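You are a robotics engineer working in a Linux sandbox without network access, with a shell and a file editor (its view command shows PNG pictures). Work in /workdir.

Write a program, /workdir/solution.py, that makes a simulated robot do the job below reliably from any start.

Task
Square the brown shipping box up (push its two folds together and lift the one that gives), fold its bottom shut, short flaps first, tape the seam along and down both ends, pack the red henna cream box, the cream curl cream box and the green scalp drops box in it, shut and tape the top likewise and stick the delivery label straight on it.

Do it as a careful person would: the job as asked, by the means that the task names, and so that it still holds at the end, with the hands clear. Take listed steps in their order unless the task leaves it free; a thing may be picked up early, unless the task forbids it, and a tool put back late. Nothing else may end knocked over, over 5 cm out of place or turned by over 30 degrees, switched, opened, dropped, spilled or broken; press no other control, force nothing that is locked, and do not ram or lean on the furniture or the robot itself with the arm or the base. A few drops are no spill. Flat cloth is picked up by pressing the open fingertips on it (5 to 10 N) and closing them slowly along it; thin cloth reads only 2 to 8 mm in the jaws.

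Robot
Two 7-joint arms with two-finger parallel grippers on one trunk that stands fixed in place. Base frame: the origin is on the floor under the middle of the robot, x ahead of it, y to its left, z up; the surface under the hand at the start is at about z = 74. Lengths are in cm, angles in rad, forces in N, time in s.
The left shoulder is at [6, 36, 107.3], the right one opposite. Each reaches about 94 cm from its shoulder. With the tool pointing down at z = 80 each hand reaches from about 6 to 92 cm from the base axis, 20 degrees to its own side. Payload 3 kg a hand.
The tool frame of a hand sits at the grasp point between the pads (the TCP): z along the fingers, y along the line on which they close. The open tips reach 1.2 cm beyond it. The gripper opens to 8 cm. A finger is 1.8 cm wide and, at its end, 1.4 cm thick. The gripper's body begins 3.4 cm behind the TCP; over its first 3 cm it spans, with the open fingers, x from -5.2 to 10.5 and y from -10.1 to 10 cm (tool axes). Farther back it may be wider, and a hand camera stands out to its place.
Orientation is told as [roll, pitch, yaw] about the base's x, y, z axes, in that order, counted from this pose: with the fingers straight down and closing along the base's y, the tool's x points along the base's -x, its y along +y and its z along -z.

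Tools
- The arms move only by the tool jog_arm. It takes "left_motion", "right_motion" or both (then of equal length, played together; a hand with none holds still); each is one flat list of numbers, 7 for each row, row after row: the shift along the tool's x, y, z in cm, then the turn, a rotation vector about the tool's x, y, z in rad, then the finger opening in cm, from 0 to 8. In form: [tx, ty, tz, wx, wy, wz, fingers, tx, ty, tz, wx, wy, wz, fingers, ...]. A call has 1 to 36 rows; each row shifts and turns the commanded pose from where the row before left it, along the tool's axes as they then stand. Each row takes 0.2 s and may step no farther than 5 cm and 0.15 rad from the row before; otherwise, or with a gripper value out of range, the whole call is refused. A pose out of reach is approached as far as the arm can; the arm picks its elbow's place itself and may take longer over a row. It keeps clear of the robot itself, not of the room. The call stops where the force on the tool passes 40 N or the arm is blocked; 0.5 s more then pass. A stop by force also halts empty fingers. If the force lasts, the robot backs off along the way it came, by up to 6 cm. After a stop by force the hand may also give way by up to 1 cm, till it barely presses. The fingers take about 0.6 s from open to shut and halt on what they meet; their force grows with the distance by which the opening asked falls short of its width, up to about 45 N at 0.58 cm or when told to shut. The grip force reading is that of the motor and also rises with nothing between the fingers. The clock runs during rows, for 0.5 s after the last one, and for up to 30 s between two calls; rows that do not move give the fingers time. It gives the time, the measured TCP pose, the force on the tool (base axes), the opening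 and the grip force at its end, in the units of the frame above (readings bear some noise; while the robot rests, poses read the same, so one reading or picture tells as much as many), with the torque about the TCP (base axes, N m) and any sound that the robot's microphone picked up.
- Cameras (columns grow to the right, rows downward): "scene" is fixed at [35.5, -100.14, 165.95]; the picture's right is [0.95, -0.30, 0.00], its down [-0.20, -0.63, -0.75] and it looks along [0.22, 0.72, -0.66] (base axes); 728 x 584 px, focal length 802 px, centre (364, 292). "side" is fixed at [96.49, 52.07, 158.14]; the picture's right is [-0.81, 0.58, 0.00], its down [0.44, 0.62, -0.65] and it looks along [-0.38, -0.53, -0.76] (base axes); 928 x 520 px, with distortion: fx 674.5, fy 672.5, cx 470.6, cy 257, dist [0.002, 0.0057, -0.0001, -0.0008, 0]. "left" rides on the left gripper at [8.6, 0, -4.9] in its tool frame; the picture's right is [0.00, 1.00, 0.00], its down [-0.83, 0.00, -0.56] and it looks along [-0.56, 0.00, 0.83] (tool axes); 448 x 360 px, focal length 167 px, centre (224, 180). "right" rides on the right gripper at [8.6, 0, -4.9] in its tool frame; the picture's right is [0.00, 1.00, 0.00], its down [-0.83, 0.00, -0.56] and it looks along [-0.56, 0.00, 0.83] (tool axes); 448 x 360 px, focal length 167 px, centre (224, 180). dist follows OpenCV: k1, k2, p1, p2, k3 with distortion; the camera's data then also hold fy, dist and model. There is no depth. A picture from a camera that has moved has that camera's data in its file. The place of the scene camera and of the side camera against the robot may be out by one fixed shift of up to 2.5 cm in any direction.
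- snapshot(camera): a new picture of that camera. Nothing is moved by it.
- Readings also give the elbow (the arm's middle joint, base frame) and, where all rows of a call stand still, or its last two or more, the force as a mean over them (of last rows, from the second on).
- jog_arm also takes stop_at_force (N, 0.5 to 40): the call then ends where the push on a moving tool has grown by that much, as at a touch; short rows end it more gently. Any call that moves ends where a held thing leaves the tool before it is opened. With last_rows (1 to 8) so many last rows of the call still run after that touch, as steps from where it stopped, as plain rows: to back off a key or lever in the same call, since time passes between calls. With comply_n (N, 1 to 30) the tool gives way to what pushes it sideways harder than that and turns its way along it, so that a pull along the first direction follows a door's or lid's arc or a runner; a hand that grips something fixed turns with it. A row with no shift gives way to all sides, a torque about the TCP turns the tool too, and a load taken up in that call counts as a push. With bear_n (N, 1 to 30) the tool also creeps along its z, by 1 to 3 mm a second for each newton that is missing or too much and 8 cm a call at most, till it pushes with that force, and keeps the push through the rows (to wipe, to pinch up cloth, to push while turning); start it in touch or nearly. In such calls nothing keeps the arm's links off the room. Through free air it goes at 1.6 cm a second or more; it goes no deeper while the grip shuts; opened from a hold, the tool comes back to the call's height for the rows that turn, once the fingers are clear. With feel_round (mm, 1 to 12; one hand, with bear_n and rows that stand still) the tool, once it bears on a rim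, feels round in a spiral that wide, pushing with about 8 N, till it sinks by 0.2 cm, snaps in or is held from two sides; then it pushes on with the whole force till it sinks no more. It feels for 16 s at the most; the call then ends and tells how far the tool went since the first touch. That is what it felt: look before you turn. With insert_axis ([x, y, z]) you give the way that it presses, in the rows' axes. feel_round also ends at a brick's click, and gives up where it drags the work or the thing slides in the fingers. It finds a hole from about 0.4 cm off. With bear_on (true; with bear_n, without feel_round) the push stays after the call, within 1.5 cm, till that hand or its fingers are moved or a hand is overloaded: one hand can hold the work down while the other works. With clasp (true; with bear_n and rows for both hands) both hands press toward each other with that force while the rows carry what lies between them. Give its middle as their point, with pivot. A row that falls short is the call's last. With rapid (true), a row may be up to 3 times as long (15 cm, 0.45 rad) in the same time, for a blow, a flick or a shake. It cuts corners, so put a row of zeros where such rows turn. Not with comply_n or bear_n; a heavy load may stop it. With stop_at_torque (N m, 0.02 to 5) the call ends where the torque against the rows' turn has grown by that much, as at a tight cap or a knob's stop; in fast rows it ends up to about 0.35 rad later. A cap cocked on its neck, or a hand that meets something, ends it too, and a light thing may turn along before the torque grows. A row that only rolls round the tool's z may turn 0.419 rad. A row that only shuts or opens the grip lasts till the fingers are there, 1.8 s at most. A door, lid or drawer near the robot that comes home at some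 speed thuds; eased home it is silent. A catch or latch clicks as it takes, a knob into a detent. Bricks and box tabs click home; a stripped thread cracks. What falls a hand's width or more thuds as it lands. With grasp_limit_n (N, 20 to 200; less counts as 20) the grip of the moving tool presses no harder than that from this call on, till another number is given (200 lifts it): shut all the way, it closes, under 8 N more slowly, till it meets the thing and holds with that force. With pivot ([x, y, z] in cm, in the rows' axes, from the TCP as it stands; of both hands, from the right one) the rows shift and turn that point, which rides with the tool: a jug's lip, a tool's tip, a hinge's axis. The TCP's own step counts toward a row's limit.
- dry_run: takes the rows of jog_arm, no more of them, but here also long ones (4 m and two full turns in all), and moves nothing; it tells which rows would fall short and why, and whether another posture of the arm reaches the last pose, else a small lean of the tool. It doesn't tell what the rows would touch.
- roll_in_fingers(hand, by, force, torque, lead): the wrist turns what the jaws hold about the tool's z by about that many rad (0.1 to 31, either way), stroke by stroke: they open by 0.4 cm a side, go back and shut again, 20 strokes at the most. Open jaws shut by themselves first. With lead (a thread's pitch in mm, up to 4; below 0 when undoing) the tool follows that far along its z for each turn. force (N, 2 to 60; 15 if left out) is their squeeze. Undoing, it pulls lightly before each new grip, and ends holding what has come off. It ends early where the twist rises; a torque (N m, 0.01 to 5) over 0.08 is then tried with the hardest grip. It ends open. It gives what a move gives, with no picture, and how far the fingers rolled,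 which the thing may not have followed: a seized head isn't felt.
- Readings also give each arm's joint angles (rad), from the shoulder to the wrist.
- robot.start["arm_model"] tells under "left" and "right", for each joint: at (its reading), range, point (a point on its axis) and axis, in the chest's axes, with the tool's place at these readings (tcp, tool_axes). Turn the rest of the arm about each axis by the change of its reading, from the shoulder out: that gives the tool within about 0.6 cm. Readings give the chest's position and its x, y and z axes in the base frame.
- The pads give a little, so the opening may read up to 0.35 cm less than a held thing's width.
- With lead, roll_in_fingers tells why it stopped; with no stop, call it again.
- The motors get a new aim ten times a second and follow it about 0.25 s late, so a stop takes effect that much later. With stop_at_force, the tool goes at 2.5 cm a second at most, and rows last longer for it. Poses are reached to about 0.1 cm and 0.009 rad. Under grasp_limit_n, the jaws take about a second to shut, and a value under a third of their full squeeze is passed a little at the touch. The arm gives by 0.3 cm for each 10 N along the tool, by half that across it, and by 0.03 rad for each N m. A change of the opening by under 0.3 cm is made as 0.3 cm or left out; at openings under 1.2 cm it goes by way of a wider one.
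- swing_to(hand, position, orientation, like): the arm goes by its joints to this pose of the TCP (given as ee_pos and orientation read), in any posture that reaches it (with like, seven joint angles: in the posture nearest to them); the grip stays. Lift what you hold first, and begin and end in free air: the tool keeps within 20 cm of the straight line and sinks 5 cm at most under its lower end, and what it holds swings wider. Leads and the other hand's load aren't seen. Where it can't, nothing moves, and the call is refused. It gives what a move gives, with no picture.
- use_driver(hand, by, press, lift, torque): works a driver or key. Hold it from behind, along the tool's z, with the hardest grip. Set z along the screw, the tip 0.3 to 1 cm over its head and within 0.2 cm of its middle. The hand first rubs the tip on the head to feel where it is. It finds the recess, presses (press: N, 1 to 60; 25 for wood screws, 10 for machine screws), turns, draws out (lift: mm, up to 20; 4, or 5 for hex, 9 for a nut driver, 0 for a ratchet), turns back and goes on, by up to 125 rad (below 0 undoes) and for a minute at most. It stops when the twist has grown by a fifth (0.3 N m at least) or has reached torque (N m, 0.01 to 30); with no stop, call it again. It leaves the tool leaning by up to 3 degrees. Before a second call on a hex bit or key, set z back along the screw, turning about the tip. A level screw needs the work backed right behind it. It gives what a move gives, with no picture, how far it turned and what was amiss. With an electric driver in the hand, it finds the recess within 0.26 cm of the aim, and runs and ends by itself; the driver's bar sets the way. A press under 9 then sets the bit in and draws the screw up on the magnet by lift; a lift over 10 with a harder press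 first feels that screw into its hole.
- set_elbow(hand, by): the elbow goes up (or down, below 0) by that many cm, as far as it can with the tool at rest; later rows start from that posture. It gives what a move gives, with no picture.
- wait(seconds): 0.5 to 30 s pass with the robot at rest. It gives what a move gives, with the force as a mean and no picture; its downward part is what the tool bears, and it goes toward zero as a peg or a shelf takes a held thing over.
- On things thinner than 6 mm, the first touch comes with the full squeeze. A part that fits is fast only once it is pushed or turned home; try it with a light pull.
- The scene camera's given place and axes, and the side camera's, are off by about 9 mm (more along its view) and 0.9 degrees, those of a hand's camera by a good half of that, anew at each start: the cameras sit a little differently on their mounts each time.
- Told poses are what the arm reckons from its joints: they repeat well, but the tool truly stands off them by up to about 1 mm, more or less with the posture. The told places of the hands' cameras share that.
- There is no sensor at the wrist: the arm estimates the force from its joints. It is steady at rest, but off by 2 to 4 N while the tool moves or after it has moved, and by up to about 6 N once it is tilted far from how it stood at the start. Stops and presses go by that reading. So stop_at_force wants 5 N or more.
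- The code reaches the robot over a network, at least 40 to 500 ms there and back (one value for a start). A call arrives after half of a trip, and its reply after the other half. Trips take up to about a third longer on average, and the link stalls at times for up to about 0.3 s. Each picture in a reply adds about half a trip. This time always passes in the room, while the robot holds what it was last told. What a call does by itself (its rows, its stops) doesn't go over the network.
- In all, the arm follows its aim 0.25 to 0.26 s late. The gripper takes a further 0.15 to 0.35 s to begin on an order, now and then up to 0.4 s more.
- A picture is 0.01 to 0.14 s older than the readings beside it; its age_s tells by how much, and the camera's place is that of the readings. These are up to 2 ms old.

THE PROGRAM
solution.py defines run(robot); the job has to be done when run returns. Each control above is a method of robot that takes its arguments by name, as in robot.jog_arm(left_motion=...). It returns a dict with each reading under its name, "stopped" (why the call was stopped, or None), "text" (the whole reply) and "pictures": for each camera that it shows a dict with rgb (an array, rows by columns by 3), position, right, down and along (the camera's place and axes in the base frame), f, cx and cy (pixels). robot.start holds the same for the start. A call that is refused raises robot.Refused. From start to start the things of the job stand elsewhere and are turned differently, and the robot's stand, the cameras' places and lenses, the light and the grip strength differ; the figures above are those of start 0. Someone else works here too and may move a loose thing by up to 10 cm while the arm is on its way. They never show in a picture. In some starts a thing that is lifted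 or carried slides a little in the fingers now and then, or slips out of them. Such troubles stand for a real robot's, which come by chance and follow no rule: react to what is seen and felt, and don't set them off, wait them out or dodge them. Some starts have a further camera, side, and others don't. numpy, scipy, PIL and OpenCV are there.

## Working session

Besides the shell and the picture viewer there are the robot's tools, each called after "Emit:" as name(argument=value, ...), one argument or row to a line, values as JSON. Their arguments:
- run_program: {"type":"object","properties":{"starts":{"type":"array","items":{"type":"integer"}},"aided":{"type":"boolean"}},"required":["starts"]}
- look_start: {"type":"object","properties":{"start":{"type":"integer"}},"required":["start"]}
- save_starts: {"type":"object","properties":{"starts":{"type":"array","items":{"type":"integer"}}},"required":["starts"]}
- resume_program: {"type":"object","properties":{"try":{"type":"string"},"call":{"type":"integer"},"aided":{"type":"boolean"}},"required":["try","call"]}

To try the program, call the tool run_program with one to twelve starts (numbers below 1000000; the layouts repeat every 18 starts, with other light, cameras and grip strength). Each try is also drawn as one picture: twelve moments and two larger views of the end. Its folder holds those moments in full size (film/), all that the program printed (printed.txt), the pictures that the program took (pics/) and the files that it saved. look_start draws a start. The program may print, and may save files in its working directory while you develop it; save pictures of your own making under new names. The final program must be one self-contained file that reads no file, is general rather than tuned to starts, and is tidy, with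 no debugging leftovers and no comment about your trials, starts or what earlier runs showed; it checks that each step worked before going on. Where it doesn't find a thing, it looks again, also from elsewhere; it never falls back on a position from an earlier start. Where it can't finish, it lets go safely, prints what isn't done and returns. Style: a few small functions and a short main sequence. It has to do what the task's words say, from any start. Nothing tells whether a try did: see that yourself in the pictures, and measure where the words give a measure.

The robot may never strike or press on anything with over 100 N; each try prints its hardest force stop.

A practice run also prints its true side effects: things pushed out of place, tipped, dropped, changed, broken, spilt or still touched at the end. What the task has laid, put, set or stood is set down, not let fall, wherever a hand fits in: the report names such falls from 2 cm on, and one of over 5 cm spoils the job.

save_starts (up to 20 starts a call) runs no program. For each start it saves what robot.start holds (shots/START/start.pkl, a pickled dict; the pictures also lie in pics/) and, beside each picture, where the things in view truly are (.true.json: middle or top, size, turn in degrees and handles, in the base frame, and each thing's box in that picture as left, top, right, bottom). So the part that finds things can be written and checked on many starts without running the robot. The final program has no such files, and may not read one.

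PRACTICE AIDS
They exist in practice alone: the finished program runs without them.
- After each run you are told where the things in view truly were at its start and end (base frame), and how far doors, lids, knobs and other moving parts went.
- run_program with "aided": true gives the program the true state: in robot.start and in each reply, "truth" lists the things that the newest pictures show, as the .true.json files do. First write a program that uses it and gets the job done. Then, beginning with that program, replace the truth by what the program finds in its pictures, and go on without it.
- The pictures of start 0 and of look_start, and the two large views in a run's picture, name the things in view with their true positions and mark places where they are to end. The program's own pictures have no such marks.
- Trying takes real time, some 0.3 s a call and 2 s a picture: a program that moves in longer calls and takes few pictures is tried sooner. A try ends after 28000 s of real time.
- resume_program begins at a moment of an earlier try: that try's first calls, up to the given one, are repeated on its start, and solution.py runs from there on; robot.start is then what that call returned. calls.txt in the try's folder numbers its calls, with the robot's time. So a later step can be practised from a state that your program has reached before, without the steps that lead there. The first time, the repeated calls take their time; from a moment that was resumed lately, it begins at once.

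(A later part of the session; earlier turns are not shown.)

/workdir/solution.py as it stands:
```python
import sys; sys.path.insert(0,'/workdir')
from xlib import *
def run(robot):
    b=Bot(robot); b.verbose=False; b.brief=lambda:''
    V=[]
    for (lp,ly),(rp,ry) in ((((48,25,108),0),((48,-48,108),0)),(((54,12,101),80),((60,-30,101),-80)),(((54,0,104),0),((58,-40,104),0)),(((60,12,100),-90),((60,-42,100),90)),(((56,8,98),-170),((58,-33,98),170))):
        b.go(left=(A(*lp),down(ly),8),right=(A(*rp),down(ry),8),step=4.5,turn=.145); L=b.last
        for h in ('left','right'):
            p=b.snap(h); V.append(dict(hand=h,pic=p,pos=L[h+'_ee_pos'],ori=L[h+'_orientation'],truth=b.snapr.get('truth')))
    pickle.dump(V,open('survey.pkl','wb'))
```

```bash
cd /workdir && cat xlib.py boxlib.py pipe.py
```

```text
import re, numpy as np, cv2, time, pickle, os
from PIL import Image
from scipy.spatial.transform import Rotation as Rot
R0=np.diag([-1.,1,-1])
def rv(v): return Rot.from_rotvec(v).as_matrix()
def Rx(a): return rv([np.radians(a),0,0])
def Ry(a): return rv([0,np.radians(a),0])
def Rz(a): return rv([0,0,np.radians(a)])
def ori(o): return Rot.from_euler('xyz',o).as_matrix()@R0
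def eul(R): return Rot.from_matrix(R@R0).as_euler('xyz')
def down(yaw=0): return Rz(yaw)@R0
def A(*a): return np.array(a,float)
def fm(v,n=1): return ','.join(('%.*f'%(n,x)).replace('-0.0','0').replace('0.0','0') if abs(x)<0.05 else '%.*f'%(n,x) for x in v)
class Bot:
    def __init__(s,robot):
        s.r=robot; s.last=robot.start; s.n=0
        s.cmd={h:s.pose(h) for h in ('left','right')}
        s.gap={h:float(np.clip(s.last[h+'_finger_gap'],0,8)) for h in ('left','right')}
        for h in s.gap:
            if s.last[h+'_grip_force']>8: s.gap[h]=0.
        s.mem={}; s.verbose=True
        f=s.find()
        if f and s.last['t']>0: s.cmd,s.gap,s.mem,s.n=pickle.load(open(f,'rb')); print('resumed state at call',s.n)
        elif s.last['t']>0: print('NO STATE')
    def key(s):
        L=s.last; os.makedirs('/workdir/st',exist_ok=True)
        return '/workdir/st/%.1f_%s.pkl'%(L['t'],'_'.join('%.1f'%v for v in list(L['left_ee_pos'])+list(L['right_ee_pos'])))
    def find(s):
        v=lambda f:np.array([float(x) for x in os.path.basename(f)[:-4].split('_')])
        k=v(s.key()); c=['/workdir/st/'+f for f in os.listdir('/workdir/st') if np.abs(v(f)-k)[1:].max()<0.25 and abs(v(f)[0]-k[0])<0.7]
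        return min(c,key=lambda f:(round(abs(v(f)[0]-k[0])/0.25),-os.path.getmtime(f))) if c else None
    def store(s): pickle.dump((s.cmd,s.gap,s.mem,s.n),open(s.key(),'wb'))
    def pose(s,h): return np.array(s.last[h+'_ee_pos']),ori(s.last[h+'_orientation'])
    def sync(s,h): s.cmd[h]=s.pose(h)
    def plan(s,h,wps,step,turn,ns=None):
        p,R=s.cmd[h]; g=s.gap[h]; out=[]
        for w in wps:
            q=p if w[0] is None else np.array(w[0],float); Q=R if len(w)<2 or w[1] is None else w[1]; g=g if len(w)<3 or w[2] is None else w[2]
            out.append((p,R,q,Q,g,max(1,int(np.ceil(max(np.linalg.norm(q-p)/step,Rot.from_matrix(R.T@Q).magnitude()/turn)-1e-6)))))
            p,R=q,Q
        return out
    def go(s,left=None,right=None,step=3.,turn=0.12,tag='',**kw):
        W={h:(w if isinstance(w,list) else [w]) for h,w in (('left',left),('right',right)) if w is not None}
        P={h:s.plan(h,w,step,turn) for h,w in W.items()}
        m=max(len(p) for p in P.values()); poses={h:[] for h in P}
        for i in range(m):
            n=max(p[i][5] for p in P.values() if i<len(p))
            for h,pl in P.items():
                if i<len(pl):
                    p,R,q,Q,g,_=pl[i]; w=Rot.from_matrix(R.T@Q).as_rotvec()
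                    poses[h]+=[(p+(q-p)*k/n,R@rv(w*k/n),g) for k in range(1,n+1)]
                else: poses[h]+=[poses[h][-1]]*n
        N=len(next(iter(poses.values())))
        a=0
        while a<N:
            args={}
            for h in poses:
                p,R=s.cmd[h]; rows=[]
                for q,Q,g in poses[h][a:a+36]:
                    rows+=[*(R.T@(q-p)),*Rot.from_matrix(R.T@Q).as_rotvec(),g]; p,R=q,Q
                args[h+'_motion']=[float(x) for x in rows]; s.cmd[h]=(p,R); s.gap[h]=g
            s.last=s.r.jog_arm(**args,**kw); s.n+=1
            s.report(tag,poses)
            if s.last['stopped'] or 'bear_n' in kw or 'comply_n' in kw or 'out of reach' in s.last['text']:
                for h in (('left','right') if s.last['stopped'] else poses): s.sync(h)
            s.store()
            if s.last['stopped'] and 'passed its limit' in s.last['stopped']: raise SystemExit('force stop')
            if s.last['stopped'] and 'held thing' in s.last['stopped']: a+=int(re.search(r'row (\d+)',s.last['text']).group(1))-1; continue
            if s.last['stopped']: break
            a+=36
        return s.last
    def report(s,tag,hs):
        L=s.last; t=f"#{s.n} {tag}"
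        for h in hs:
            p,R=s.pose(h); c,C=s.cmd[h]
            t+=f" |{h[0]} {fm(p)} e {fm(p-c)} a{np.degrees(Rot.from_matrix(C.T@R).magnitude()):.0f} F {fm(L[h+'_force'],0)} g{L[h+'_finger_gap']:.1f}"+(f" T {fm(L[h+'_ft_torque'],2)}" if getattr(s,'tq',0) else '')
        extra=[l for l in L['text'].split('\n') if not l.startswith(('t:','left_','right_','chest','left joints','right joints','stops so far')) and l not in s.__dict__.setdefault('seen',[]) and not (l.startswith('hardest') and s.seen.append(l))]
        if s.verbose or extra or L['stopped']: print(t, ' '.join(extra).replace('the force on the tool','F').split('; the commanded')[0][:200], s.brief())
    def swing(s,h,p,R,like=None):
        kw={} if like is None else dict(like=[float(x) for x in like])
        s.last=s.r.swing_to(hand=h,position=[float(x) for x in p],orientation=[float(x) for x in eul(R)],**kw); s.n+=1
        s.cmd[h]=(np.array(p,float),R); s.report('swing',[h]); s.verbose and print('   q',s.last[h+'_joint angles']); s.sync(h); s.store()
    def wait(s,t=0.5):
        s.last=s.r.wait(seconds=t); s.n+=1; s.report('wait',[]); s.store()
    def snap(s,cam,name=None):
        r=s.r.snapshot(camera=cam); s.n+=1; s.snapr=r; p=r['pictures'][cam]
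        if name: pickle.dump(p,open(name+'.pkl','wb'))
        return p
    def things(s,r=None):
        return {t['name'].replace('brown shipping box','box'):t for t in (r or s.last).get('truth',[])}

    def state(s,r=None):
        T=s.things(r); o=[]
        for n,t in T.items():
            if 'now' in t: o.append(''.join(w[0] for w in n.split()[1:])+'=%.0f'%t['now'])
        if 'box' in T: t=T['box']; o.append(f"box{t['centre']} y{t['yaw']} t{t['tilt']}")
        elif 'box inside' in T: o.append(f"in{T['box inside']['top']}")
        print('     ',' '.join(sorted(o)))
    def brief(s,r=None):
        T=s.things(r); o={}
        for n,t in T.items():
            if 'now' in t:
                k=''.join(w[0] for w in n.split()[1:])
                if k=='bw': o['W']=180-t['now']
                elif k[1]=='w': o['W']=t['now']
                elif abs(t["now"])>1.5 and not (k[1]=="b" and abs(t["now"]-90)<1): o[k[:2]]=t['now']
        t=' '.join(('%s=%.1f' if kv[0]=='W' else '%s=%.0f')%kv for kv in sorted(o.items()))
        if 'box' in T: b=T['box']; t+=f" B {fm(b['centre'])} y{b['yaw']:.0f} t{b['tilt']}"
        return '|| '+t if t!=getattr(s,'lastb','') and not setattr(s,'lastb',t) else ''
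    def rel(s,h,*d): return (s.cmd[h][0]+np.array(d,float),)
from kin import *
class BF:
    """standing box frame from truth: x along the length, z up, origin at the centre of the upper rim"""
    def __init__(s,b,yaw0=0):
        T=dict(b.things())
        for cam in ('side','scene',None):
            if 'box' in T and ('box back wall' in T or 'box inside' in T): break
            b.snap(cam); T.update(b.things(b.snapr))
        s.T=T; t=T['box']; y=t['yaw']; f=A(*t['centre'])
        s.yaw=(y-yaw0+90)%180-90+yaw0; s.R=Rz(s.yaw)
        if 'box back wall' in T: s.c=(f+A(*T['box back wall']['centre']))/2+A(0,0,5.05)
        else: n=Rz(y)@A(0,1,0); n*=np.sign((A(*T['box inside']['top'])-f)@n); s.c=f+n*8.65+A(0,0,5.05)
    def __call__(s,x,y,z,R=None,g=None): return (s.c+s.R@A(x,y,z),None if R is None else s.R@R,g)
def shorts(b,B,sk=0):
    lean=8
    def P(sg,d,h,v):
        R=Ry(sg*lean)@down(90); tip=A(sg*(12.2-d)+sk*v,v,h)
        return B(*(tip+R@A(0,-sg*5.4,-1.2)),R,8)
    b.go(left=[P(-1,-3,16,2.6),P(-1,-2,7,2.6)],right=[P(1,-3,16,2.6),P(1,-2,7,2.6)])
    for d,h in ((0.3,7),(3,5.8),(4.8,4),(5.7,2),(5.9,0),(5.5,-1.8),(5.0,-3.2)):
        b.go(left=P(-1,d,h,2.6),right=P(1,d,h,2.6),step=1)
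    b.wait(1)
    b.go(left=[P(-1,5,3,2.6),P(-1,2,13,2.6)],right=[P(1,5,3,2.6),P(1,2,13,2.6)])
def LP(B,sg,x,d,h,lean=35,g=8):
    """inner finger's leading corner d inward of the crease of the long flap at side sg, h over the rim"""
    R=Rx(-sg*lean)@down(0 if sg>0 else 180); tip=A(x,sg*(8.7-d),h)
    n=R[:,1]*np.sign(R[1,1])*-sg
    return B(*(tip-n*(g/2+1.4)-R[:,2]*1.2),R,g)
def longs(b,B):
    b.go(left=[B(-8,4,14,down(0),8),B(0,4.2,14,down(-90),8),B(0,4.2,5)],right=[B(16,-10,16,down(120)),LP(B,-1,6,-4,14),LP(B,-1,6,-2.5,7)])
    b.go(left=B(0,4.2,0.9),step=1)
    for d,h in ((0.3,7),(3,6.5),(5,5.5),(6.3,4.3),(7,3)):
        b.go(right=LP(B,-1,6,d,h),step=1)
    b.snap('right')
    b.go(left=[B(0,4.4,13),B(-6,14,16,down(0)),LP(B,1,-6.5,-4,14,g=3),LP(B,1,-6.5,-2.5,7,g=3)])
    for d,h in ((7,1.5),(6.5,0.3)):
        b.go(right=LP(B,-1,6.5,d,h,25),step=1)
    for d,h,l in ((0.3,7,35),(2.5,6.3,30),(4.5,5,20),(6,2.5,10),(7,0.3,0)):
        b.go(left=LP(B,1,-6.5,d,h,l,3),step=1)
    b.snap('side')
    b.go(left=B(-6.5,0,1.4,down(0),3),step=1)
    b.go(right=[LP(B,-1,6.5,5,3,25),B(12,-20,14,down(150))]); b.wait(1)
    b.snap('side'); b.wait(.5)
ROLLER=A(-19.5,-3.4,0)
def G(B,x,z,lean,y=0):
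    R=Ry(-lean)@frame((0,1,0),(0,0,1))
    return B(*(A(x,y,z)-R@ROLLER),R)
def getgun(b,c=(82.2,-55.4),yaw=16):
    H=A(*c,76.9)+Rz(yaw)@A(-9.36,-1.67,0); p=H+Rz(yaw)@A(4,0,0); b.mem['gun']=(p,yaw)
    b.go(right=[(p+A(-5,5,28),down(yaw),6),(p+A(0,0,8),),(p,)],step=4); b.go(right=(None,None,0)); b.wait()
    b.go(right=(p+A(0,0,10),))
def mkB(c,yaw):
    B=BF.__new__(BF); B.c=np.array(c,float); B.yaw=yaw; B.R=Rz(yaw); return B
def track(h,q,poses,show=True):
    a=ARM[h]; ms=[]; q=np.array(q,float); p0,R0_=a.fk(q)[:2]
    for w in poses:
        p,R=w[0],w[1]; v=Rot.from_matrix(R0_.T@R).as_rotvec(); n=int(max(np.linalg.norm(p-p0)/4,np.linalg.norm(v)/.2))+1
        for k in range(1,n+1): q,e=a.ik(p0+(p-p0)*k/n,R0_@rv(v*k/n),q,14,pref=q+0.15*((a.rng.mean(1)-q)*(np.minimum(q-a.rng[:,0],a.rng[:,1]-q)<0.5)))
        p0,R0_=p,R; ms.append(a.margin(q) if e<0.3 else -e)
        if show: P=a.fk(q)[2]; print(fm(p),'q',fm(q,2),'m %.2f e %.1f'%(a.margin(q),e),'elb',fm(P[3],0),'wr',fm(P[5],0))
    return ms,q
from boxlib import *
import boxlib
def stand(b,c,YAW):
    p=A(*c,0)+Rz(YAW)@A(2.1,8.5,0)
    b.go(left=[(A(p[0]+4,p[1],106),down(-25)),(p+A(0,0,104),down(YAW))],right=(A(50,-45,110),down(0)),turn=.15)
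    b.go(left=[(p+A(0,0,99.3),),(None,None,3),(None,None,3),(None,None,3)],step=1)
    b.go(left=[(p+A(0,0,112),None,3)])
def shorts(b,B,sk=0,gap=2.6,hold=2):
    def P(sg,d,h,sh=0,g=8):
        v=2.6*sg
        return B(sg*(17.72-d)+sk*v*min(1,max(0,1.2-d/5)),v-sg*sh,h+.44,Ry(8*sg)@down(90*sg),g)
    b.go(left=[P(-1,-1.5,12),P(-1,-1.5,5.3)],right=[P(1,-1.5,12),P(1,-1.5,5.3)],turn=.15,step=4)
    k=sk*4
    W=[(0.3,5.3,0),(2.6,4.6,0),(4.3,3.4,.1*k),(5.5,2.1,.3*k),(6.1,1.0,.5*k),(6.3,0.3,.7*k),(6.3,-0.4,.7*k),(6.3,-1.8,.4*k),(6.3,-3.05,0)]
    b.go(left=[P(-1,*w) for w in W],right=[P(1,*w) for w in W],step=.7)
    W=[(6.3,-3.05,0,g) for g in np.linspace(7,gap,6)]
    b.go(left=[P(-1,*w) for w in W],right=[P(1,*w) for w in W])
    b.wait(hold)
    W=[(6.3,-3.05,0,6),(6.3,3,0,8),(3,12)]
    b.go(left=[P(-1,*w) for w in W],right=[P(1,*w) for w in W])
def FP(B,sg,d,h,lean=35,x=4):
    R=Rx(-sg*lean)@down(-90*sg)
    return B(*(A(x,sg*(8.7-d),h)-R@A(-0.9,0,1.2)),R,8)
def longs(b,B):
    def go(W,**k): b.go(left=[FP(B,1,*w,x=0) for w in W],right=[FP(B,-1,*w,x=0) for w in W],**k)
    go([(-7,12),(-2.5,7)],turn=.15,step=4)
    go([(0.3,7),(3,6.3),(4.7,5),(5.5,3),(5.7,1.8),(5.7,1.2)],step=1)
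    b.wait(3)
    go([(4,4),(0,8),(-6,8)])
def hold(b,B):
    R=Ry(-8)@down(0)
    b.go(left=[B(-9,10,14,R,8),B(-9,0,12),B(-9,0,7)],turn=.15,step=4)
    b.go(left=B(-9,0,0.9),step=1)
def tape1(b,B):
    b.go(right=[(A(58,-52,104),down(0)),G(B,0,0,15,-24),G(B,8,4,20,-10),G(B,15.5,3,18),G(B,15,-5,3)],turn=.12,step=3)
    b.snap('right')
    b.go(right=G(B,12.1,-5,0),step=0.7)
    b.go(right=[G(B,12.1,-2,0)],step=1)
    for x,z,l in ((12.1,0,0),(12.1,1.0,0),(11.7,1.4,3),(10,1.4,5),(2.5,1.4,5)):
        b.go(right=G(B,x,z,l),step=1)
    RL=Rx(-17)@down(-90)
    b.go(left=[B(-9,0,5),B(-9,12,8,Rx(-15)@down(-45),8),B(-2,10,5,RL),B(-1,7.6,2.5,RL)],turn=.15)
    b.go(left=B(-1,7.6,0.95),step=0.5)
def tape2(b,B):
    for x,z,l in ((-6,1.4,8),(-12.4,1.4,8),(-13.0,1.15,10),(-13.2,0.7,18),(-13.1,0.2,32),(-12.8,-.3,48),(-12.6,-1.2,60),(-12.5,-5,60)):
        b.go(right=G(B,x,z,l),step=1)
    b.snap('scene'); b.snap('side')
    for x,z,l in ((-14,-5,57),(-16,-5,50),(-18,-5,43),(-19,-3,35),(-19,3,20)):
        b.go(right=G(B,x,z,l),step=1)
def CP(sg,p,yaw,phi,out,lean=47):
    R=Rz(yaw)@Ry(phi)@Rx(-sg*lean)@down(-90*sg)
    return (p+Rz(yaw)@A(0,sg*(8.85+out),0)-R@A(-0.9,0,1.2),R,5)
def clasp(b,W,press=-.35):
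    """W: (point, yaw, phi) of the clasp"""
    def go(L,**k): b.go(left=[CP(1,*w) for w in L],right=[CP(-1,*w) for w in L],**k)
    p,y,f=W[0]; up=A(0,0,6)
    go([(p+2*up,y,min(f,30),9),(p+up/2,y,f,3.5),(p,y,f,2)],turn=.15,step=4)
    go([(p,y,f,press)],step=.5)
    for w in W[1:]: go([(*w,press)],step=2,turn=.1)
    p,y,f=W[-1]
    go([(p,y,f,2.5),(p+up,y,max(f,0),5),(p+2*up,y,10,9)])
def turn(b,B,c,yaw):
    z=B.c[2]-3; p0=A(*B.c[:2],z); p1=A(*c,z)
    n0,n1=B.R[:,1],Rz(yaw)[:,1]; k=np.linalg.solve(np.c_[n0,n1][:2],(p1-p0)[:2]); m=p0+k[0]*n0; print('turn',fm(k))
    clasp(b,[(p0,B.yaw,15)]+[(m,y,15) for y in np.linspace(B.yaw,yaw,7)]+[(p1,yaw,15)],press=-.1)
def RP(sg,p,yaw,a,out=0,tilt=17):
    R=Rz(yaw)@Ry(a-90)@Rx(-sg*(90-tilt))@down(90*sg)
    return (p+Rz(yaw)@A(0,sg*(8.85+out),0)-R@A(0.9,0,1.2),R,5)
def roll(b,p0,yaw,K,c,press=-.45):
    def go(L,**k): b.go(left=[RP(1,*w) for w in L],right=[RP(-1,*w) for w in L],**k)
    go([(p0+A(0,0,3),yaw,0,4),(p0,yaw,0,1.5)],turn=.15)
    go([(p0,yaw,0,press)],step=.5)
    W=[]
    for a,e in ((0,1.5),(15,1.5),(30,1.5),(45,1.5),(60,1.5),(75,1.5),(90,1.5)):
        t=a/90; W.append((A(*(p0[:2]*(1-t)+A(*c)*t),74+e-min((Ry(a)@A(x,0,z))[2] for x,z in K)),yaw,a,press))
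    go(W,step=2,turn=.1)
    p=W[-1][0]-A(0,0,1.5)
    go([(p,yaw,90,press)],step=.5)
    go([(p,yaw,90,2),(p+A(0,0,5),yaw,90,4)])
    return p
def flip(b,B,c):
    y=B.yaw; p=A(*B.c[:2],87.6)
    for h,sg in (('left',1),('right',-1)):
        w=RP(sg,p+A(0,0,12),y,30,8); b.swing(h,w[0],w[1],like=[0,.7,.4,2.1,1.9,1.1,-1] if sg>0 else [-.3,.5,.1,2.3,1.7,1.4,-1])
    p=roll(b,p,y,[(x,z) for x in (-12.4,12.4) for z in (5.4,-13.6)],A(*c)+A(2.5,0))
    roll(b,p+Rz(y)@A(-2.5,0,0),y,[(x,z) for z in (-12.4,12.4) for x in (7.9,-11.1)],c)
def putgun(b):
    p,yaw=b.mem['gun']
    b.go(right=[(A(58,-52,104),down(0)),(p+A(0,0,10),down(yaw)),(p+A(0,0,1.5),)],turn=.15,step=4)
    b.go(right=(p+A(0,0,.1),),step=.5); b.go(right=[(None,None,6)]*4+[(p+A(0,0,10),),(A(60,-45,105),down(0))])
def home(b,*hs):
    for h in hs: b.swing(h,A(48,25 if h=='left' else -48,108),down(0),like=[.2,0,0,2.2,0,.9,.1])
def ends(b,B,far=True):
    b.go(right=[B(-10,-22,10,down(0)),B(-21,-6,4,down(10))],turn=.15,step=4); b.snap('right')
    if far: b.go(right=[B(-10,-22,10,down(0)),B(10,-20,8,down(90)),B(17,-8,6,down(135))],turn=.15,step=4); b.snap('right'); b.go(right=[B(10,-20,8,down(90)),(A(50,-48,105),down(0))],turn=.15,step=4)
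def pick(b,t):
    for k in range(2):
        w,l,h=t['size']; y=t['yaw']+90
        y=(y+170)%180-170; R=down(y); p=A(*t['centre'][:2],74+h-.8)-2.65*R[:,0]
        b.go(left=[(p+A(0,0,20),R,w+2),(p+A(0,0,6),)][k:],turn=.15,step=4); b.snap('left'); t=b.things(b.snapr)[t['name']]
    b.go(left=(p,),step=1.5)
    b.go(left=(None,None,0),grasp_limit_n=20); b.wait(1)
    b.go(left=(p+A(0,0,21),))
    return w,h
def put(b,B,w,h,x,tau,floor):
    R=Ry(tau)@down(-90); t=np.radians(abs(tau)); c=A(x,0,floor+h/2*np.cos(t)+w/2*np.sin(t)+.15)
    p=c+R@A(-2.65,0,.8-h/2); R0=down(-90)
    b.go(left=[B(0,-2.65,14,R0),B(0,-2.65,6)],turn=.15,step=4); b.snap('left')
    b.go(left=[B(0,-2.65,2),B(p[0]*.6,-2.65,p[2]+4.5,R),B(p[0],-2.65,p[2]+3.5),B(*p)],step=1)
    b.go(left=[(None,None,w+.9)]*4)
    b.go(left=[B(p[0]*.8,-2.65,p[2]+3.5),B(0,-2.65,3,R0),B(0,-2.65,14)],step=1.5); b.snap('left')
    print([(t['centre'],t['yaw'],t['tilt'],fm(B.R.T@(A(*t['centre'])-B.c))) for n,t in b.things(b.snapr).items() if 'cream' in n or 'green' in n])
def pack(b,B,T,k=0):
    for n,x,tau,f in (('green scalp drops box',-3.4,16,-9.8),('cream curl cream box',2.4,-8,-9.7),('red henna cream box',0,0,-5.9))[k:]:
        put(b,B,*pick(b,T[n]),x,tau,f)
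```

```bash
cd /workdir && cat kin.py dry.py vt.py sv.py util.py show.py crop.py mk.sh t.py; ls runs runs/047_start5 | head -100
```

```text
from xlib import *
from util import load
M=load(0)['arm_model']
class Arm:
    def __init__(s,h):
        m=M[h]; s.h=h; s.q0=np.array(m['at']); s.rng=np.array(m['range']); s.P=np.array(m['point'])+A(0,0,107.3); s.W=np.array(m['axis']); s.W/=np.linalg.norm(s.W,axis=1)[:,None]
        s.p0=np.array(m['tcp'])+A(0,0,107.3); s.R0=Rot.from_matrix(np.array(m['tool_axes']).T).as_matrix()
    def fk(s,q):
        R=np.eye(3); t=np.zeros(3); P=[];W=[]
        for i in range(7):
            P.append(R@s.P[i]+t); W.append(R@s.W[i])
            w=W[-1]; a=q[i]-s.q0[i]; K=np.array([[0,-w[2],w[1]],[w[2],0,-w[0]],[-w[1],w[0],0]]); Q=np.eye(3)+np.sin(a)*K+(1-np.cos(a))*K@K
            R=Q@R; t=Q@(t-P[-1])+P[-1]
        return R@s.p0+t,R@s.R0,np.array(P),np.array(W)
    def ik(s,p,R,q,it=80,pref=None):
        q=np.array(q,float)
        for k in range(it):
            x,X,P,W=s.fk(q); e=np.r_[(p-x)/50,Rot.from_matrix(R@X.T).as_rotvec()]
            J=np.vstack([np.cross(W,x-P).T/50,W.T]); Jp=J.T@np.linalg.inv(J@J.T+1e-3*np.eye(6))
            dq=Jp@e
            if pref is not None and k<it-10: dq+=(np.eye(7)-Jp@J)@(0.2*(pref-q))
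            elif np.linalg.norm(e)<1e-4: break
            q=np.clip(q+dq*min(1,0.4/max(np.abs(dq).max(),1e-9)),s.rng[:,0],s.rng[:,1])
        x,X,P,W=s.fk(q); return q,np.linalg.norm(p-x)+50*Rot.from_matrix(R@X.T).magnitude()
    def margin(s,q): return np.minimum(q-s.rng[:,0],s.rng[:,1]-q).min()
    def solutions(s,p,R,n=30,seed=0):
        g=np.random.default_rng(seed); out=[]
        for i in range(n):
            q=np.array([0,0.3,0,2,0,0.9,-0.8])+g.uniform(-1,1,7)*A(1,.6,1,.6,2.5,1,2.5); q=np.clip(q,s.rng[:,0],s.rng[:,1])
            q,e=s.ik(p,R,q,60,pref=A(0,0.3,0,1.8,0,1.2,-0.8))
            if e<0.1 and not any(np.abs(q-o).max()<0.5 for o in out): out.append(q)
        return sorted(out,key=lambda q:-s.margin(q))
ARM={h:Arm(h) for h in ('left','right')}
def frame(z,x):
    z=np.array(z,float); z/=np.linalg.norm(z); x=np.array(x,float); x=x-z*(x@z); x/=np.linalg.norm(x); return np.column_stack([x,np.cross(z,x),z])
def show(h,p,R,n=20):
    a=ARM[h]; S=a.solutions(np.array(p,float),R,n)
    print(h,fm(p),'z',fm(R[:,2]),'x',fm(R[:,0]))
    for q in S[:3]:
        P=a.fk(q)[2]; print('    q',fm(q,2),'m %.2f'%a.margin(q),'elbow',fm(P[3],0),'wrist',fm(P[5],0))
from boxlib import *
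class Dry:
    """kinematic stand-in for Bot: tracks the waypoints with local IK and reports joint margins"""
    def __init__(s,ql=None,qr=None):
        s.q={'left':np.array(ql if ql is not None else ARM['left'].q0),'right':np.array(qr if qr is not None else ARM['right'].q0)}
        s.cmd={h:ARM[h].fk(s.q[h])[:2] for h in s.q}; s.mem={}; s.n=0; s.worst={}
    def go(s,left=None,right=None,**kw):
        s.n+=1
        for h,w in (('left',left),('right',right)):
            if w is None: continue
            for x in (w if isinstance(w,list) else [w]):
                p=s.cmd[h][0] if x[0] is None else np.array(x[0],float); R=s.cmd[h][1] if len(x)<2 or x[1] is None else x[1]
                ms,s.q[h]=track(h,s.q[h],[(p,R)],False); s.cmd[h]=(p,R)
                if ms[0]<s.worst.get(h,(9,))[0]: s.worst[h]=(round(float(ms[0]),2),s.n,fm(p,0),fm(s.q[h],1))
        pts={}
        for h in s.q:
            p,R,P,W=ARM[h].fk(s.q[h]); K=[P[1],P[3],P[5],p-R[:,2]*21,p-R[:,2]*12]
            pts[h]=np.vstack([np.linspace(K[i],K[i+1],8) for i in range(4)])
        d=np.linalg.norm(pts['left'][:,None]-pts['right'][None],axis=2).min()
        if d<s.worst.get('d',(99,))[0]: s.worst['d']=(round(float(d),1),s.n)
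    def rep(s,t): print(t,s.worst); s.worst={}
    def wait(s,*a): pass
    def snap(s,*a): pass
    def rel(s,h,*d): return (s.cmd[h][0]+np.array(d,float),)
import time,sys
from sv import *
exec(open('src/a_base.py').read()+open('src/c_vision.py').read())
def tr(T):
    o={'flat':flat_truth(T)}
    for n,k in (('red','red henna cream box'),('cream','cream curl cream box'),('green','green scalp drops box'),('label','delivery label')): o[n]=vec(*T[k]['centre'][:2],T[k]['yaw']+90)
    g=T['red tape gun']; o['gun']=vec(*(vec(*g['centre'])+rz(g['yaw'])@vec(-5.36,-1.67,0))[:2],g['yaw']); return o
f=lambda v:','.join('%5.2f'%x for x in v)
def views(s):
    V=survey(s); M={h:np.zeros(6) for h in HANDS}; tb={h:table_colour([v['pic'] for v in V if v['hand']==h]) for h in HANDS}
    return [View(v['hand'],v['pic'],tb[v['hand']],M[v['hand']]) for v in V],M,tr(struth(V))
def overlay(W,models,poses,sc=2):
    ims=[]
    for v in W:
        im=cv2.resize((np.clip(v.rgb*.5,0,1)*255).astype('u1'),None,fx=sc,fy=sc,interpolation=cv2.INTER_CUBIC)
        for (c,sh,sk),p in zip(models,poses):
            P=sh(p)
            for q in v.project(between(P,outline(v,P,sk))): cv2.circle(im,tuple(int(x) for x in (q+.5)*sc),1,(0,0,255),-1)
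        ims.append(im)
    return ims
if __name__=='__main__':
  for s in range(18,27):
    W,M,T=views(s); t0=time.time(); N=list(MODELS); G=[];S=[]
    for n in N:
        g,sc=search(W,*PATTERNS[n]); S.append(sc)
        if n=='flat': g[2]=wrap(g[2],T[n][2],180)
        G.append(g)
    t1=time.time(); P,Q=fit(W,[MODELS[n] for n in N],G,calibrate=True)
    print(s,'t %.1f %.1f'%(t1-t0,time.time()-t1),'L',f(M['left']),'R',f(M['right']))
    print('   ',' '.join('%s s%.2f q%.2f %s |'%(n[:2],sc,q,','.join('%.1f'%x for x in (*(p-T[n])[:2],wrap(p[2]-T[n][2],0,180)))) for n,sc,q,p in zip(N,S,Q,P)))
    if s==20: save('a',grid(overlay(W,[MODELS[n] for n in N],P)[4:8],2))
from util import *
def survey(s): return pickle.load(open(glob.glob(f'/workdir/runs/*_start{s}/survey.pkl')[0],'rb'))
def struth(V):
    T={}
    for v in V:
        for t in v['truth'] or []: T[t['name']]=t
    return T
def flat_truth(T):
    a,b=[np.array(T['brown shipping box %s wall'%k]['centre'][:2]) for k in ('left','back')]; d=(b-a)/np.linalg.norm(b-a)
    return np.r_[a+12*d,np.degrees(np.arctan2(d[1],d[0]))]
import pickle, json, glob, numpy as np, cv2
from PIL import Image
def load(s):
    return pickle.load(open(f'/workdir/shots/{s}/start.pkl','rb'))
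def truth(s):
    T={}
    for f in glob.glob(f'/workdir/shots/{s}/pics/*.true.json'):
        for t in json.load(open(f))['things']: T[t['name']]=t
    return T
def save(name,img,scale=1):
    img=np.asarray(img)
    if scale!=1: img=cv2.resize(img,None,fx=scale,fy=scale,interpolation=cv2.INTER_CUBIC)
    Image.fromarray(img).save(f'/workdir/v/{name}.png')
def grid(imgs,cols,size=None):
    if size is None: size=(imgs[0].shape[1],imgs[0].shape[0])
    imgs=[cv2.resize(i,size,interpolation=cv2.INTER_AREA) if (i.shape[1],i.shape[0])!=size else i for i in imgs]
    while len(imgs)%cols: imgs.append(np.zeros_like(imgs[0]))
    return np.vstack([np.hstack(imgs[i:i+cols]) for i in range(0,len(imgs),cols)])
def proj(p,P):
    d=np.asarray(P,float)-p['position']; z=d@p['along']
    return np.stack([p['cx']+p['f']*(d@p['right'])/z, p['cy']+p.get('fy',p['f'])*(d@p['down'])/z],-1), z
def ortho(p,z=74,xr=(15,115),yr=(-90,60),res=4):
    xs=np.arange(xr[1],xr[0],-1/res); ys=np.arange(yr[1],yr[0],-1/res)
    X,Y=np.meshgrid(xs,ys,indexing='ij')
    uv,d=proj(p,np.stack([X,Y,np.full_like(X,z)],-1)); uv[d<1]=-10
    return cv2.remap(p['rgb'],uv[...,0].astype('f4'),uv[...,1].astype('f4'),cv2.INTER_LINEAR)
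import sys,glob,os
from util import *
def rundir(k=None):
    ds=sorted(glob.glob('/workdir/runs/*'),key=lambda d:int(os.path.basename(d).split('_')[0]))
    return ds[-1] if k in (None,'-') else [d for d in ds if int(os.path.basename(d).split('_')[0])==int(k)][0]
if __name__=='__main__':
    d=rundir(sys.argv[1]); pat=sys.argv[2]; cols=int(sys.argv[3]); w=int(sys.argv[4]) if len(sys.argv)>4 else 600
    fs=[f for p in pat.split(',') for f in sorted(glob.glob(f'{d}/{p}')) if f.endswith(('png','jpg'))]
    if len(sys.argv)>5: fs=eval('fs['+sys.argv[5]+']')
    ims=[]
    for f in fs:
        i=np.array(Image.open(f).convert('RGB')); h=int(w*0.8); s=min(w/i.shape[1],h/i.shape[0])
        i=cv2.resize(i,None,fx=s,fy=s,interpolation=cv2.INTER_CUBIC if s>1 else cv2.INTER_AREA)
        i=(255*(i/255.)**0.8).astype('u1')
        o=np.zeros((h,w,3),'u1'); o[:min(h,i.shape[0]),:min(w,i.shape[1])]=i[:h,:w]
        cv2.putText(o,os.path.basename(f)[:-4],(4,16),0,0.5,(255,255,0),1); ims.append(o)
    save('a',grid(ims,cols)); print(d,len(ims))
import sys,glob,os
from util import *
from show import rundir
# crop.py RUN pattern cols width cx cy cz halfsize [slice] : crops fixed-camera pictures round a 3D point
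d=rundir(sys.argv[1]); cols=int(sys.argv[3]); w=int(sys.argv[4]); c=np.array([float(x) for x in sys.argv[5:8]]); r=float(sys.argv[8])
fs=[f for p in sys.argv[2].split(',') for f in sorted(glob.glob(f'{d}/pics/*{p}.png')) if not os.path.basename(f).startswith('000')]
if len(sys.argv)>9: fs=eval('fs['+sys.argv[9]+']')
ims=[]
for f in fs:
    p={k:np.array(v) for k,v in json.load(open(f[:-3]+'json')).items()}; i=np.array(Image.open(f).convert('RGB'))
    uv,z=proj(p,c); h=r*p['f']/z; s=w/2/h
    o=cv2.warpAffine(i,np.array([[s,0,w/2-s*uv[0]],[0,s,w*.4-s*uv[1]]]),(w,int(w*.8)),flags=cv2.INTER_CUBIC)
    o=(255*(o/255.)**0.7).astype('u1'); cv2.putText(o,os.path.basename(f)[:-4],(4,16),0,0.5,(255,255,0),1); ims.append(o)
save('a',grid(ims,cols)); print(d,len(ims))
#!/bin/bash
cd /workdir; (echo "import sys; sys.path.insert(0,'/workdir')"; echo "from xlib import *"; cat "$@") > solution.py
from vt import *
D=[]
for s in range(18,27):
    W,M,T=views(s); N=[n for n in MODELS if n!='gun']
    fit(W,[MODELS[n] for n in N],[T[n] for n in N],calibrate=True); D.append((W,T))
def mk(T): 
    def shape(p):
        hb=np.vstack([block((p[5],p[6]),(p[7]-p[8],p[7]+p[8]),(p[9]+.5,p[10]-.5)),block((p[5]+.5,p[6]),(p[7]-p[8]+.5,p[7]+p[8]-.5),(p[9],p[10]))])
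        return [Frame(*T['gun'],TABLE).world(x) for x in (disc(p[0],p[1],p[2],p[3:5]),hb)]
    return ('red',shape,())
R=[]
for W,T in D:
    P,Q=fit(W,[mk(T)],[vec(8.4,2.6,5.3,.6,5.3,-10,2,0,1,1.3,4.5)],reaches=(5,3,2,2)); print(f(P[0]),Q.round(2)); R.append(P[0])
p=np.median(R,0); print(f(p))
ims=[]
for k,j in ((2,7),(2,9),(4,3),(4,7),(7,3),(7,5)):
    W,T=D[k]; v=W[j]; im=overlay([v],[mk(T)],[p],4)[0]; c=(v.project(vec(*T['gun'][:2],77)+rz(T['gun'][2])@vec(5,0,0))*4).astype(int)
    ims.append(cv2.getRectSubPix(im,(640,480),tuple(map(float,c))))
save('a',grid(ims,3))
runs:
002_start0
003_start5
004_start5
005_start5
006_start5
007_start5
008_start5
009_start0
010_start0
011_start5
012_start5
013_start5
014_start5
015_start5
016_start5
017_start5
018_start5
019_start5
020_start5
021_start5
022_start5
023_start5
024_start5
025_start5
026_start5
027_start5
028_start5
029_start5
030_start5
031_start5
032_start5
033_start5
034_start5
035_start5
036_start5
037_start5
038_start5
039_start5
040_start5
041_start5
042_start5
043_start5
044_start5
045_start5
046_start5
047_start5
048_start18
048_start19
048_start20
048_start21
048_start22
048_start23
048_start24
048_start25
048_start26

runs/047_start5:
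calls.txt
film
film.png
pics
printed.txt
solution.py
```

```bash
cd /workdir && for r in 011 012 013 014; do echo "== $r"; cat runs/${r}_start5/solution.py | tail -n +3; echo; head -c 3500 runs/${r}_start5/printed.txt; done
```

```text
== 011
from kin import *
def run(robot):
    b=Bot(robot)
    b.go(right=(b.cmd['right'][0]+A(0,0.3,-0.35),),step=0.3)
    b.go(left=[(A(61,5,80),),(A(58,8,95),),(A(50,10,95),down(0),0),(A(51,7.5,79.3),)])
    b.snap('scene'); b.snap('side')
    for x,y,yaw in ((50.5,4,0),(51,2,0),(51.5,0.3,0),(52.3,0.3,0),(52.6,0.3,8),(52.6,0.3,16)):
        b.go(left=(A(x,y,79.3),down(yaw)),step=0.7)
    b.snap('scene'); b.snap('side')
    b.go(right=[(b.cmd['right'][0]+A(0,-1,0.3),),(b.cmd['right'][0]+A(0,-4,6),)],step=0.5)
    b.go(left=(A(50,8,79.3),down(0)),step=0.7); b.wait(3)
    b.snap('scene'); b.snap('side')

resumed state at call 9
#10  |r 61.1,-30.0,89.0 e 0,-0.1,0.1 a0 F -0,-5,2 g5.0  || W=92 B 61.0,-17.4,74.2 y-90 t0
#11  |l 51.1,7.6,79.6 e 0.1,0.1,0.3 a2 F -2,6,10 g0.0  || W=64 lb=5 B 61.0,-9.5,74.2 y-90 t0
#14  |l 50.8,5.2,79.6 e 0.3,1.2,0.3 a4 F -6,34,12 g0.0  || W=69 fb=-2 lb=11 B 60.7,-11.9,74.2 y-89 t1
#15  |l 50.8,5.1,79.5 e -0.2,3.1,0.2 a6 F 0,1,1 g0.4 stopped in row 2 (left hand): F passed its limit at 45 N (the readings are from after the stop) || W=68 lb=6 B 60.7,-11.9,74.2 y-87 t0
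#16  |l 51.6,3.3,79.9 e 0.1,3.0,0.6 a7 F -4,4,8 g0.0 stopped in row 6 (left hand): F passed its limit at 44 N (the readings are from after the stop) || W=71 lb=7 B 61.1,-14.0,74.2 y-88 t0
#17  |l 52.5,2.1,80.2 e 0.2,1.8,0.9 a7 F -0,0,2 g0.0 stopped in row 5 (left hand): F passed its limit at 48 N (the readings are from after the stop) || W=72 lb=6 B 61.7,-15.3,74.2 y-88 t0
#18  |l 52.7,1.3,80.4 e 0.1,1.0,1.1 a7 F -1,-1,2 g0.0 stopped in row 3 (left hand): F passed its limit at 47 N (the readings are from after the stop) || W=70 lb=5 B 62.4,-16.1,74.3 y-89 t1
#19  |l 52.6,1.0,80.2 e 0,0.7,0.9 a4 F -16,23,22 g0.0  || W=68 lb=8 B 63.1,-16.6,74.5 y-91 t1
#22  |r 62.4,-38.6,96.2 e 1.2,-4.7,1.2 a0 F -0,-0,-1 g5.0  || W=27 B 63.2,-15.7,74.2 y-91 t0
#23  |l 50.0,8.2,79.5 e 0,0.2,0.2 a1 F -1,-1,1 g0.0  || W=27 B 63.2,-15.7,74.2 y-91 t0
#24 wait  || W=27 B 63.2,-15.7,74.2 y-91 t0
== 012
from kin import *
def run(robot):
    b=Bot(robot)
    b.go(right=b.rel('right',0,0.2,-1.7),step=0.3)
    if b.last['right_force'][2]<7: b.go(right=b.rel('right',0,0,-0.25),step=0.3)
    b.go(left=[(A(61,5,80),),(A(58,8,95),),(A(50,10,95),down(0),0),(A(51,7.5,79.3),)],right=(None,))
    if b.things()['box']['centre'][1]>-16: return
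    for x,y,yaw in ((50.5,4,0),(51,2,0),(51.5,0.3,0),(52.3,0.3,0),(52.6,0.3,8),(52.6,0.3,16)):
        b.go(left=(A(x,y,79.3),down(yaw)),step=0.7)
    b.snap('side')
    b.go(right=[b.rel('right',0,0,1),b.rel('right',0,-3,2),b.rel('right',0,-4,6)],step=0.5)
    b.go(left=(A(50,8,79.3),down(0)),step=0.7); b.wait(3)
    b.snap('side')

resumed state at call 9
#10  |r 61.2,-30.1,88.3 e 0.1,-0.1,0.7 a0 F -2,-4,11 g5.0  || W=92 B 61.0,-17.4,74.2 y-90 t0
#11  |l 51.0,7.5,79.3 e 0,0,0 a0 F 1,-3,2 g0.0 |r 61.1,-29.9,88.0 e 0,0,0.3 a0 F -2,-0,7 g5.0  || W=93 B 61.0,-17.2,74.2 y-90 t0
#12  |l 50.5,4.2,79.2 e 0,0.2,-0.1 a1 F -0,6,0 g0.0  || W=92 lb=16 B 60.8,-17.2,74.2 y-89 t0
#13  |l 51.0,2.4,79.2 e 0,0.4,-0.1 a1 F -2,10,-0 g0.0  || W=96 bb=-5 lb=34 B 60.8,-18.3,74.2 y-89 t0
#14  |l 51.4,0.5,79.1 e -0.1,0.2,-0.2 a0 F -4,6,-0 g0.0  || W=96 bb=-4 lb=51 B 61.4,-18.3,74.2 y-90 t0
#15  |l 52.2,0.5,79.1 e -0.1,0.2,-0.2 a1 F -5,7,-2 g0.0  || W=96 bb=-4 lb=53 B 61.8,-18.3,74.2 y-91 t0
#16  |l 52.4,0.4,79.1 e -0.2,0.1,-0.2 a1 F -4,6,-0 g0.0  || W=96 bb=-5 lb=55 B 63.0,-18.2,74.2 y-93 t0
#17  |l 52.4,0.4,79.1 e -0.2,0.1,-0.2 a1 F -5,5,1 g0.0  || W=95 bb=-3 lb=54 B 64.0,-17.8,74.3 y-93 t0
#19  |r 61.1,-34.0,93.5 e 0,0,-0.1 a0 F -1,1,-2 g5.0  || W=83 fb=-2 lb=36 B 66.1,-17.0,74.4 y-93 t1
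#20  |l 50.0,8.0,79.3 e 0,0,0 a0 F -0,-1,1 g0.0  || W=82 bb=-2 fb=-2 lb=30 B 61.0,-10.8,74.4 y-96 t1
#21 wait  || W=82 bb=-2 fb=-2 lb=30 B 61.0,-10.8,74.4 y-96 t1
== 013
from kin import *
def run(robot):
    b=Bot(robot)
    b.go(right=(A(55,-40,108),),left=[(A(50,12,80),),(A(48,14,102),None,5)])
    T=b.things(); f=T['box back bottom flap']; print(f); yaw=T['box']['yaw']+90
    c=A(*f['centre']); d=Rz(yaw)@A(1,0,0)
    R=Rz(yaw)@frame((1,0,0),(0,1,0))
    b.swing('left',A(40,-5,104),Rz(yaw)@Ry(20)@frame((1,0,0),(0,1,0)),like=[0.76,0.56,0.32,2.14,-2.21,1.43,1.10])
    b.go(left=[(c-d*9,R,5),(c-d*2.2,R,5)])
    b.go(left=(None,None,0)); b.wait(0.5)
    b.snap('side')
    p=c-d*2.2
    b.go(left=[(p+A(0,0,6),Rz(yaw/2)@Ry(15)@frame((1,0,0),(0,1,0))),(A(47,-11,106),Ry(45)@frame((1,0,0),(0,1,0)))])
    b.snap('side')
    b.go(left=[(A(47,-11,106),Ry(90)@frame((1,0,0),(0,1,0)))])
    b.snap('side')
    print(b.things()['box'])
    b.wait(0.5)

resumed state at call 21
#22  |l 48.1,14.0,102.0 e 0.1,0,0 a0 F -1,-2,1 g5.0 |r 55.0,-40.0,108.0 e 0,0,0 a0 F 1,2,-2 g5.0  || W=81 fb=-3 lb=30 B 61.1,-10.8,74.3 y-96 t1
{'name': 'brown shipping box back bottom flap', 'centre': [51.8, -12.4, 91.8], 'handles': [[47.9, -15.9, 91.9]], 'moves': 'turns', 'axis': [-0.11, -0.99, 0.0], 'pivot': [56.1, -12.9, 91.6], 'now': -1.3, 'shut_open': [90.0, 0.0]}
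#23 swing |l 40.0,-5.0,104.0 e 0,0,0 a0 F 0,-2,2 g5.0  || W=81 fb=-3 lb=30 B 61.1,-10.8,74.3 y-96 t1
   q [1.082, -0.096, 0.003, 2.491, -1.759, 0.92, 0.777]
#24  |l 49.7,-12.2,91.9 e 0.1,-0.1,0.1 a0 F 0,-3,2 g5.0  || W=81 fb=-3 lb=30 B 61.1,-10.8,74.3 y-96 t1
#25  |l 49.7,-12.3,91.8 e 0,-0.1,0 a0 F -1,-2,1 g0.3  || W=80 fb=-3 lb=30 B 61.0,-10.8,74.5 y-96 t2
#26 wait  || W=80 fb=-3 lb=30 B 61.0,-10.8,74.5 y-96 t2
#28  |l 46.9,-11.1,106.0 e -0.1,-0.1,0 a1 F 0,-1,2 g0.3  || W=79 bb=-4 fb=-4 lb=30 B 44.3,-8.1,85.2 y-90 t41
#30  |l 47.0,-11.0,106.0 e 0,0,0 a0 F -1,0,1 g0.3  || W=76 bb=-8 fb=-6 lb=30 B 31.0,-7.1,92.0 y-90 t82
{'name': 'brown shipping box', 'centre': [31.0, -7.1, 92.0], 'size': [24.0, 10.1, 0.4], 'yaw': -90.0, 'tilt': 82, 'foot_top_z': [86.8, 97.2]}
#32 wait  || W=76 bb=-8 fb=-5 lb=30 B 31.1,-7.1,92.0 y-90 t81
== 014
from kin import *
def run(robot):
    b=Bot(robot)
    b.go(left=[(A(56,-6,106),Rx(7)@down(0))],right=(A(50,-45,110),))
    T=b.things(); print(T['box'])
    b.go(left=[(A(56,-6,99.8),Rx(4)@down(0)),(A(56,-6,98.6),down(0))],step=1)
    b.snap('side')
    b.go(left=[(None,None,3),(None,None,3),(None,None,3),(A(56,-6,110),None,3)])
    b.wait(1)
    b.snap('side');b.snap('left')
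    b.wait(.5)

NO STATE
#1  |l 56.0,-6.0,106.0 e 0,0,0 a0 F -1,-1,0 g0.3 |r 50.1,-44.9,110.1 e 0.1,0.1,0.1 a0 F -1,1,0 g5.0  || W=76 bb=-8 fb=-5 lb=29 B 52.0,-20.0,90.0 y0 t74
{'name': 'brown shipping box', 'centre': [52.0, -20.0, 90.0], 'size': [24.0, 10.1, 0.4], 'yaw': 0.0, 'tilt': 74, 'foot_top_z': [85.0, 95.0]}
#2  |l 56.0,-5.9,99.2 e 0,0.1,0.6 a0 F -2,0,10 g0.3  || W=76 fb=-6 lb=29 B 51.9,-22.8,87.6 y0 t90
#4  |l 56.0,-6.0,110.0 e 0,0,0 a0 F -0,-1,0 g3.0  || W=76 bb=-4 fb=-6 lb=29 B 51.8,-22.9,87.6 y0 t90
#5 wait  || W=76 bb=-4 fb=-6 lb=29 B 51.8,-22.9,87.6 y0 t90
#8 wait  || W=76 bb=-4 fb=-6 lb=29 B 51.8,-22.9,87.6 y0 t90
```

```bash
cd /workdir && cat lay.py; python3 lay.py 2>&1 | head -40; ls v
```

```text
from util import *
ims=[]
for s in range(18):
    st=load(s); P=st['pictures']; o=ortho(P['scene'],74.5,(15,105),(-85,60),3).copy()
    T=truth(s)
    def px(p): return (int((60-p[1])*3),int((105-p[0])*3))
    for n,t in T.items():
        if 'size' in t and 'centre' in t and 'yaw' in t and ('cream' in n or 'drops' in n or 'label' in n or 'gun' in n):
            c=np.array(t['centre'][:2]); a=np.radians(t['yaw']); R=np.array([[np.cos(a),-np.sin(a)],[np.sin(a),np.cos(a)]])
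            q=[px(c+R@np.array([i*t['size'][0],j*t['size'][1]])/2) for i,j in((1,1),(1,-1),(-1,-1),(-1,1))]
            cv2.polylines(o,[np.array(q)],True,(0,0,255),1)
    cv2.circle(o,px((60,-12)),3,(255,0,255),-1)
    cv2.putText(o,str(s)+(' side' if 'side' in P else ''),(4,16),0,0.6,(255,255,0),2); ims.append(o)
save('a',grid(ims,4))
a.png
b.png
lay.png
```

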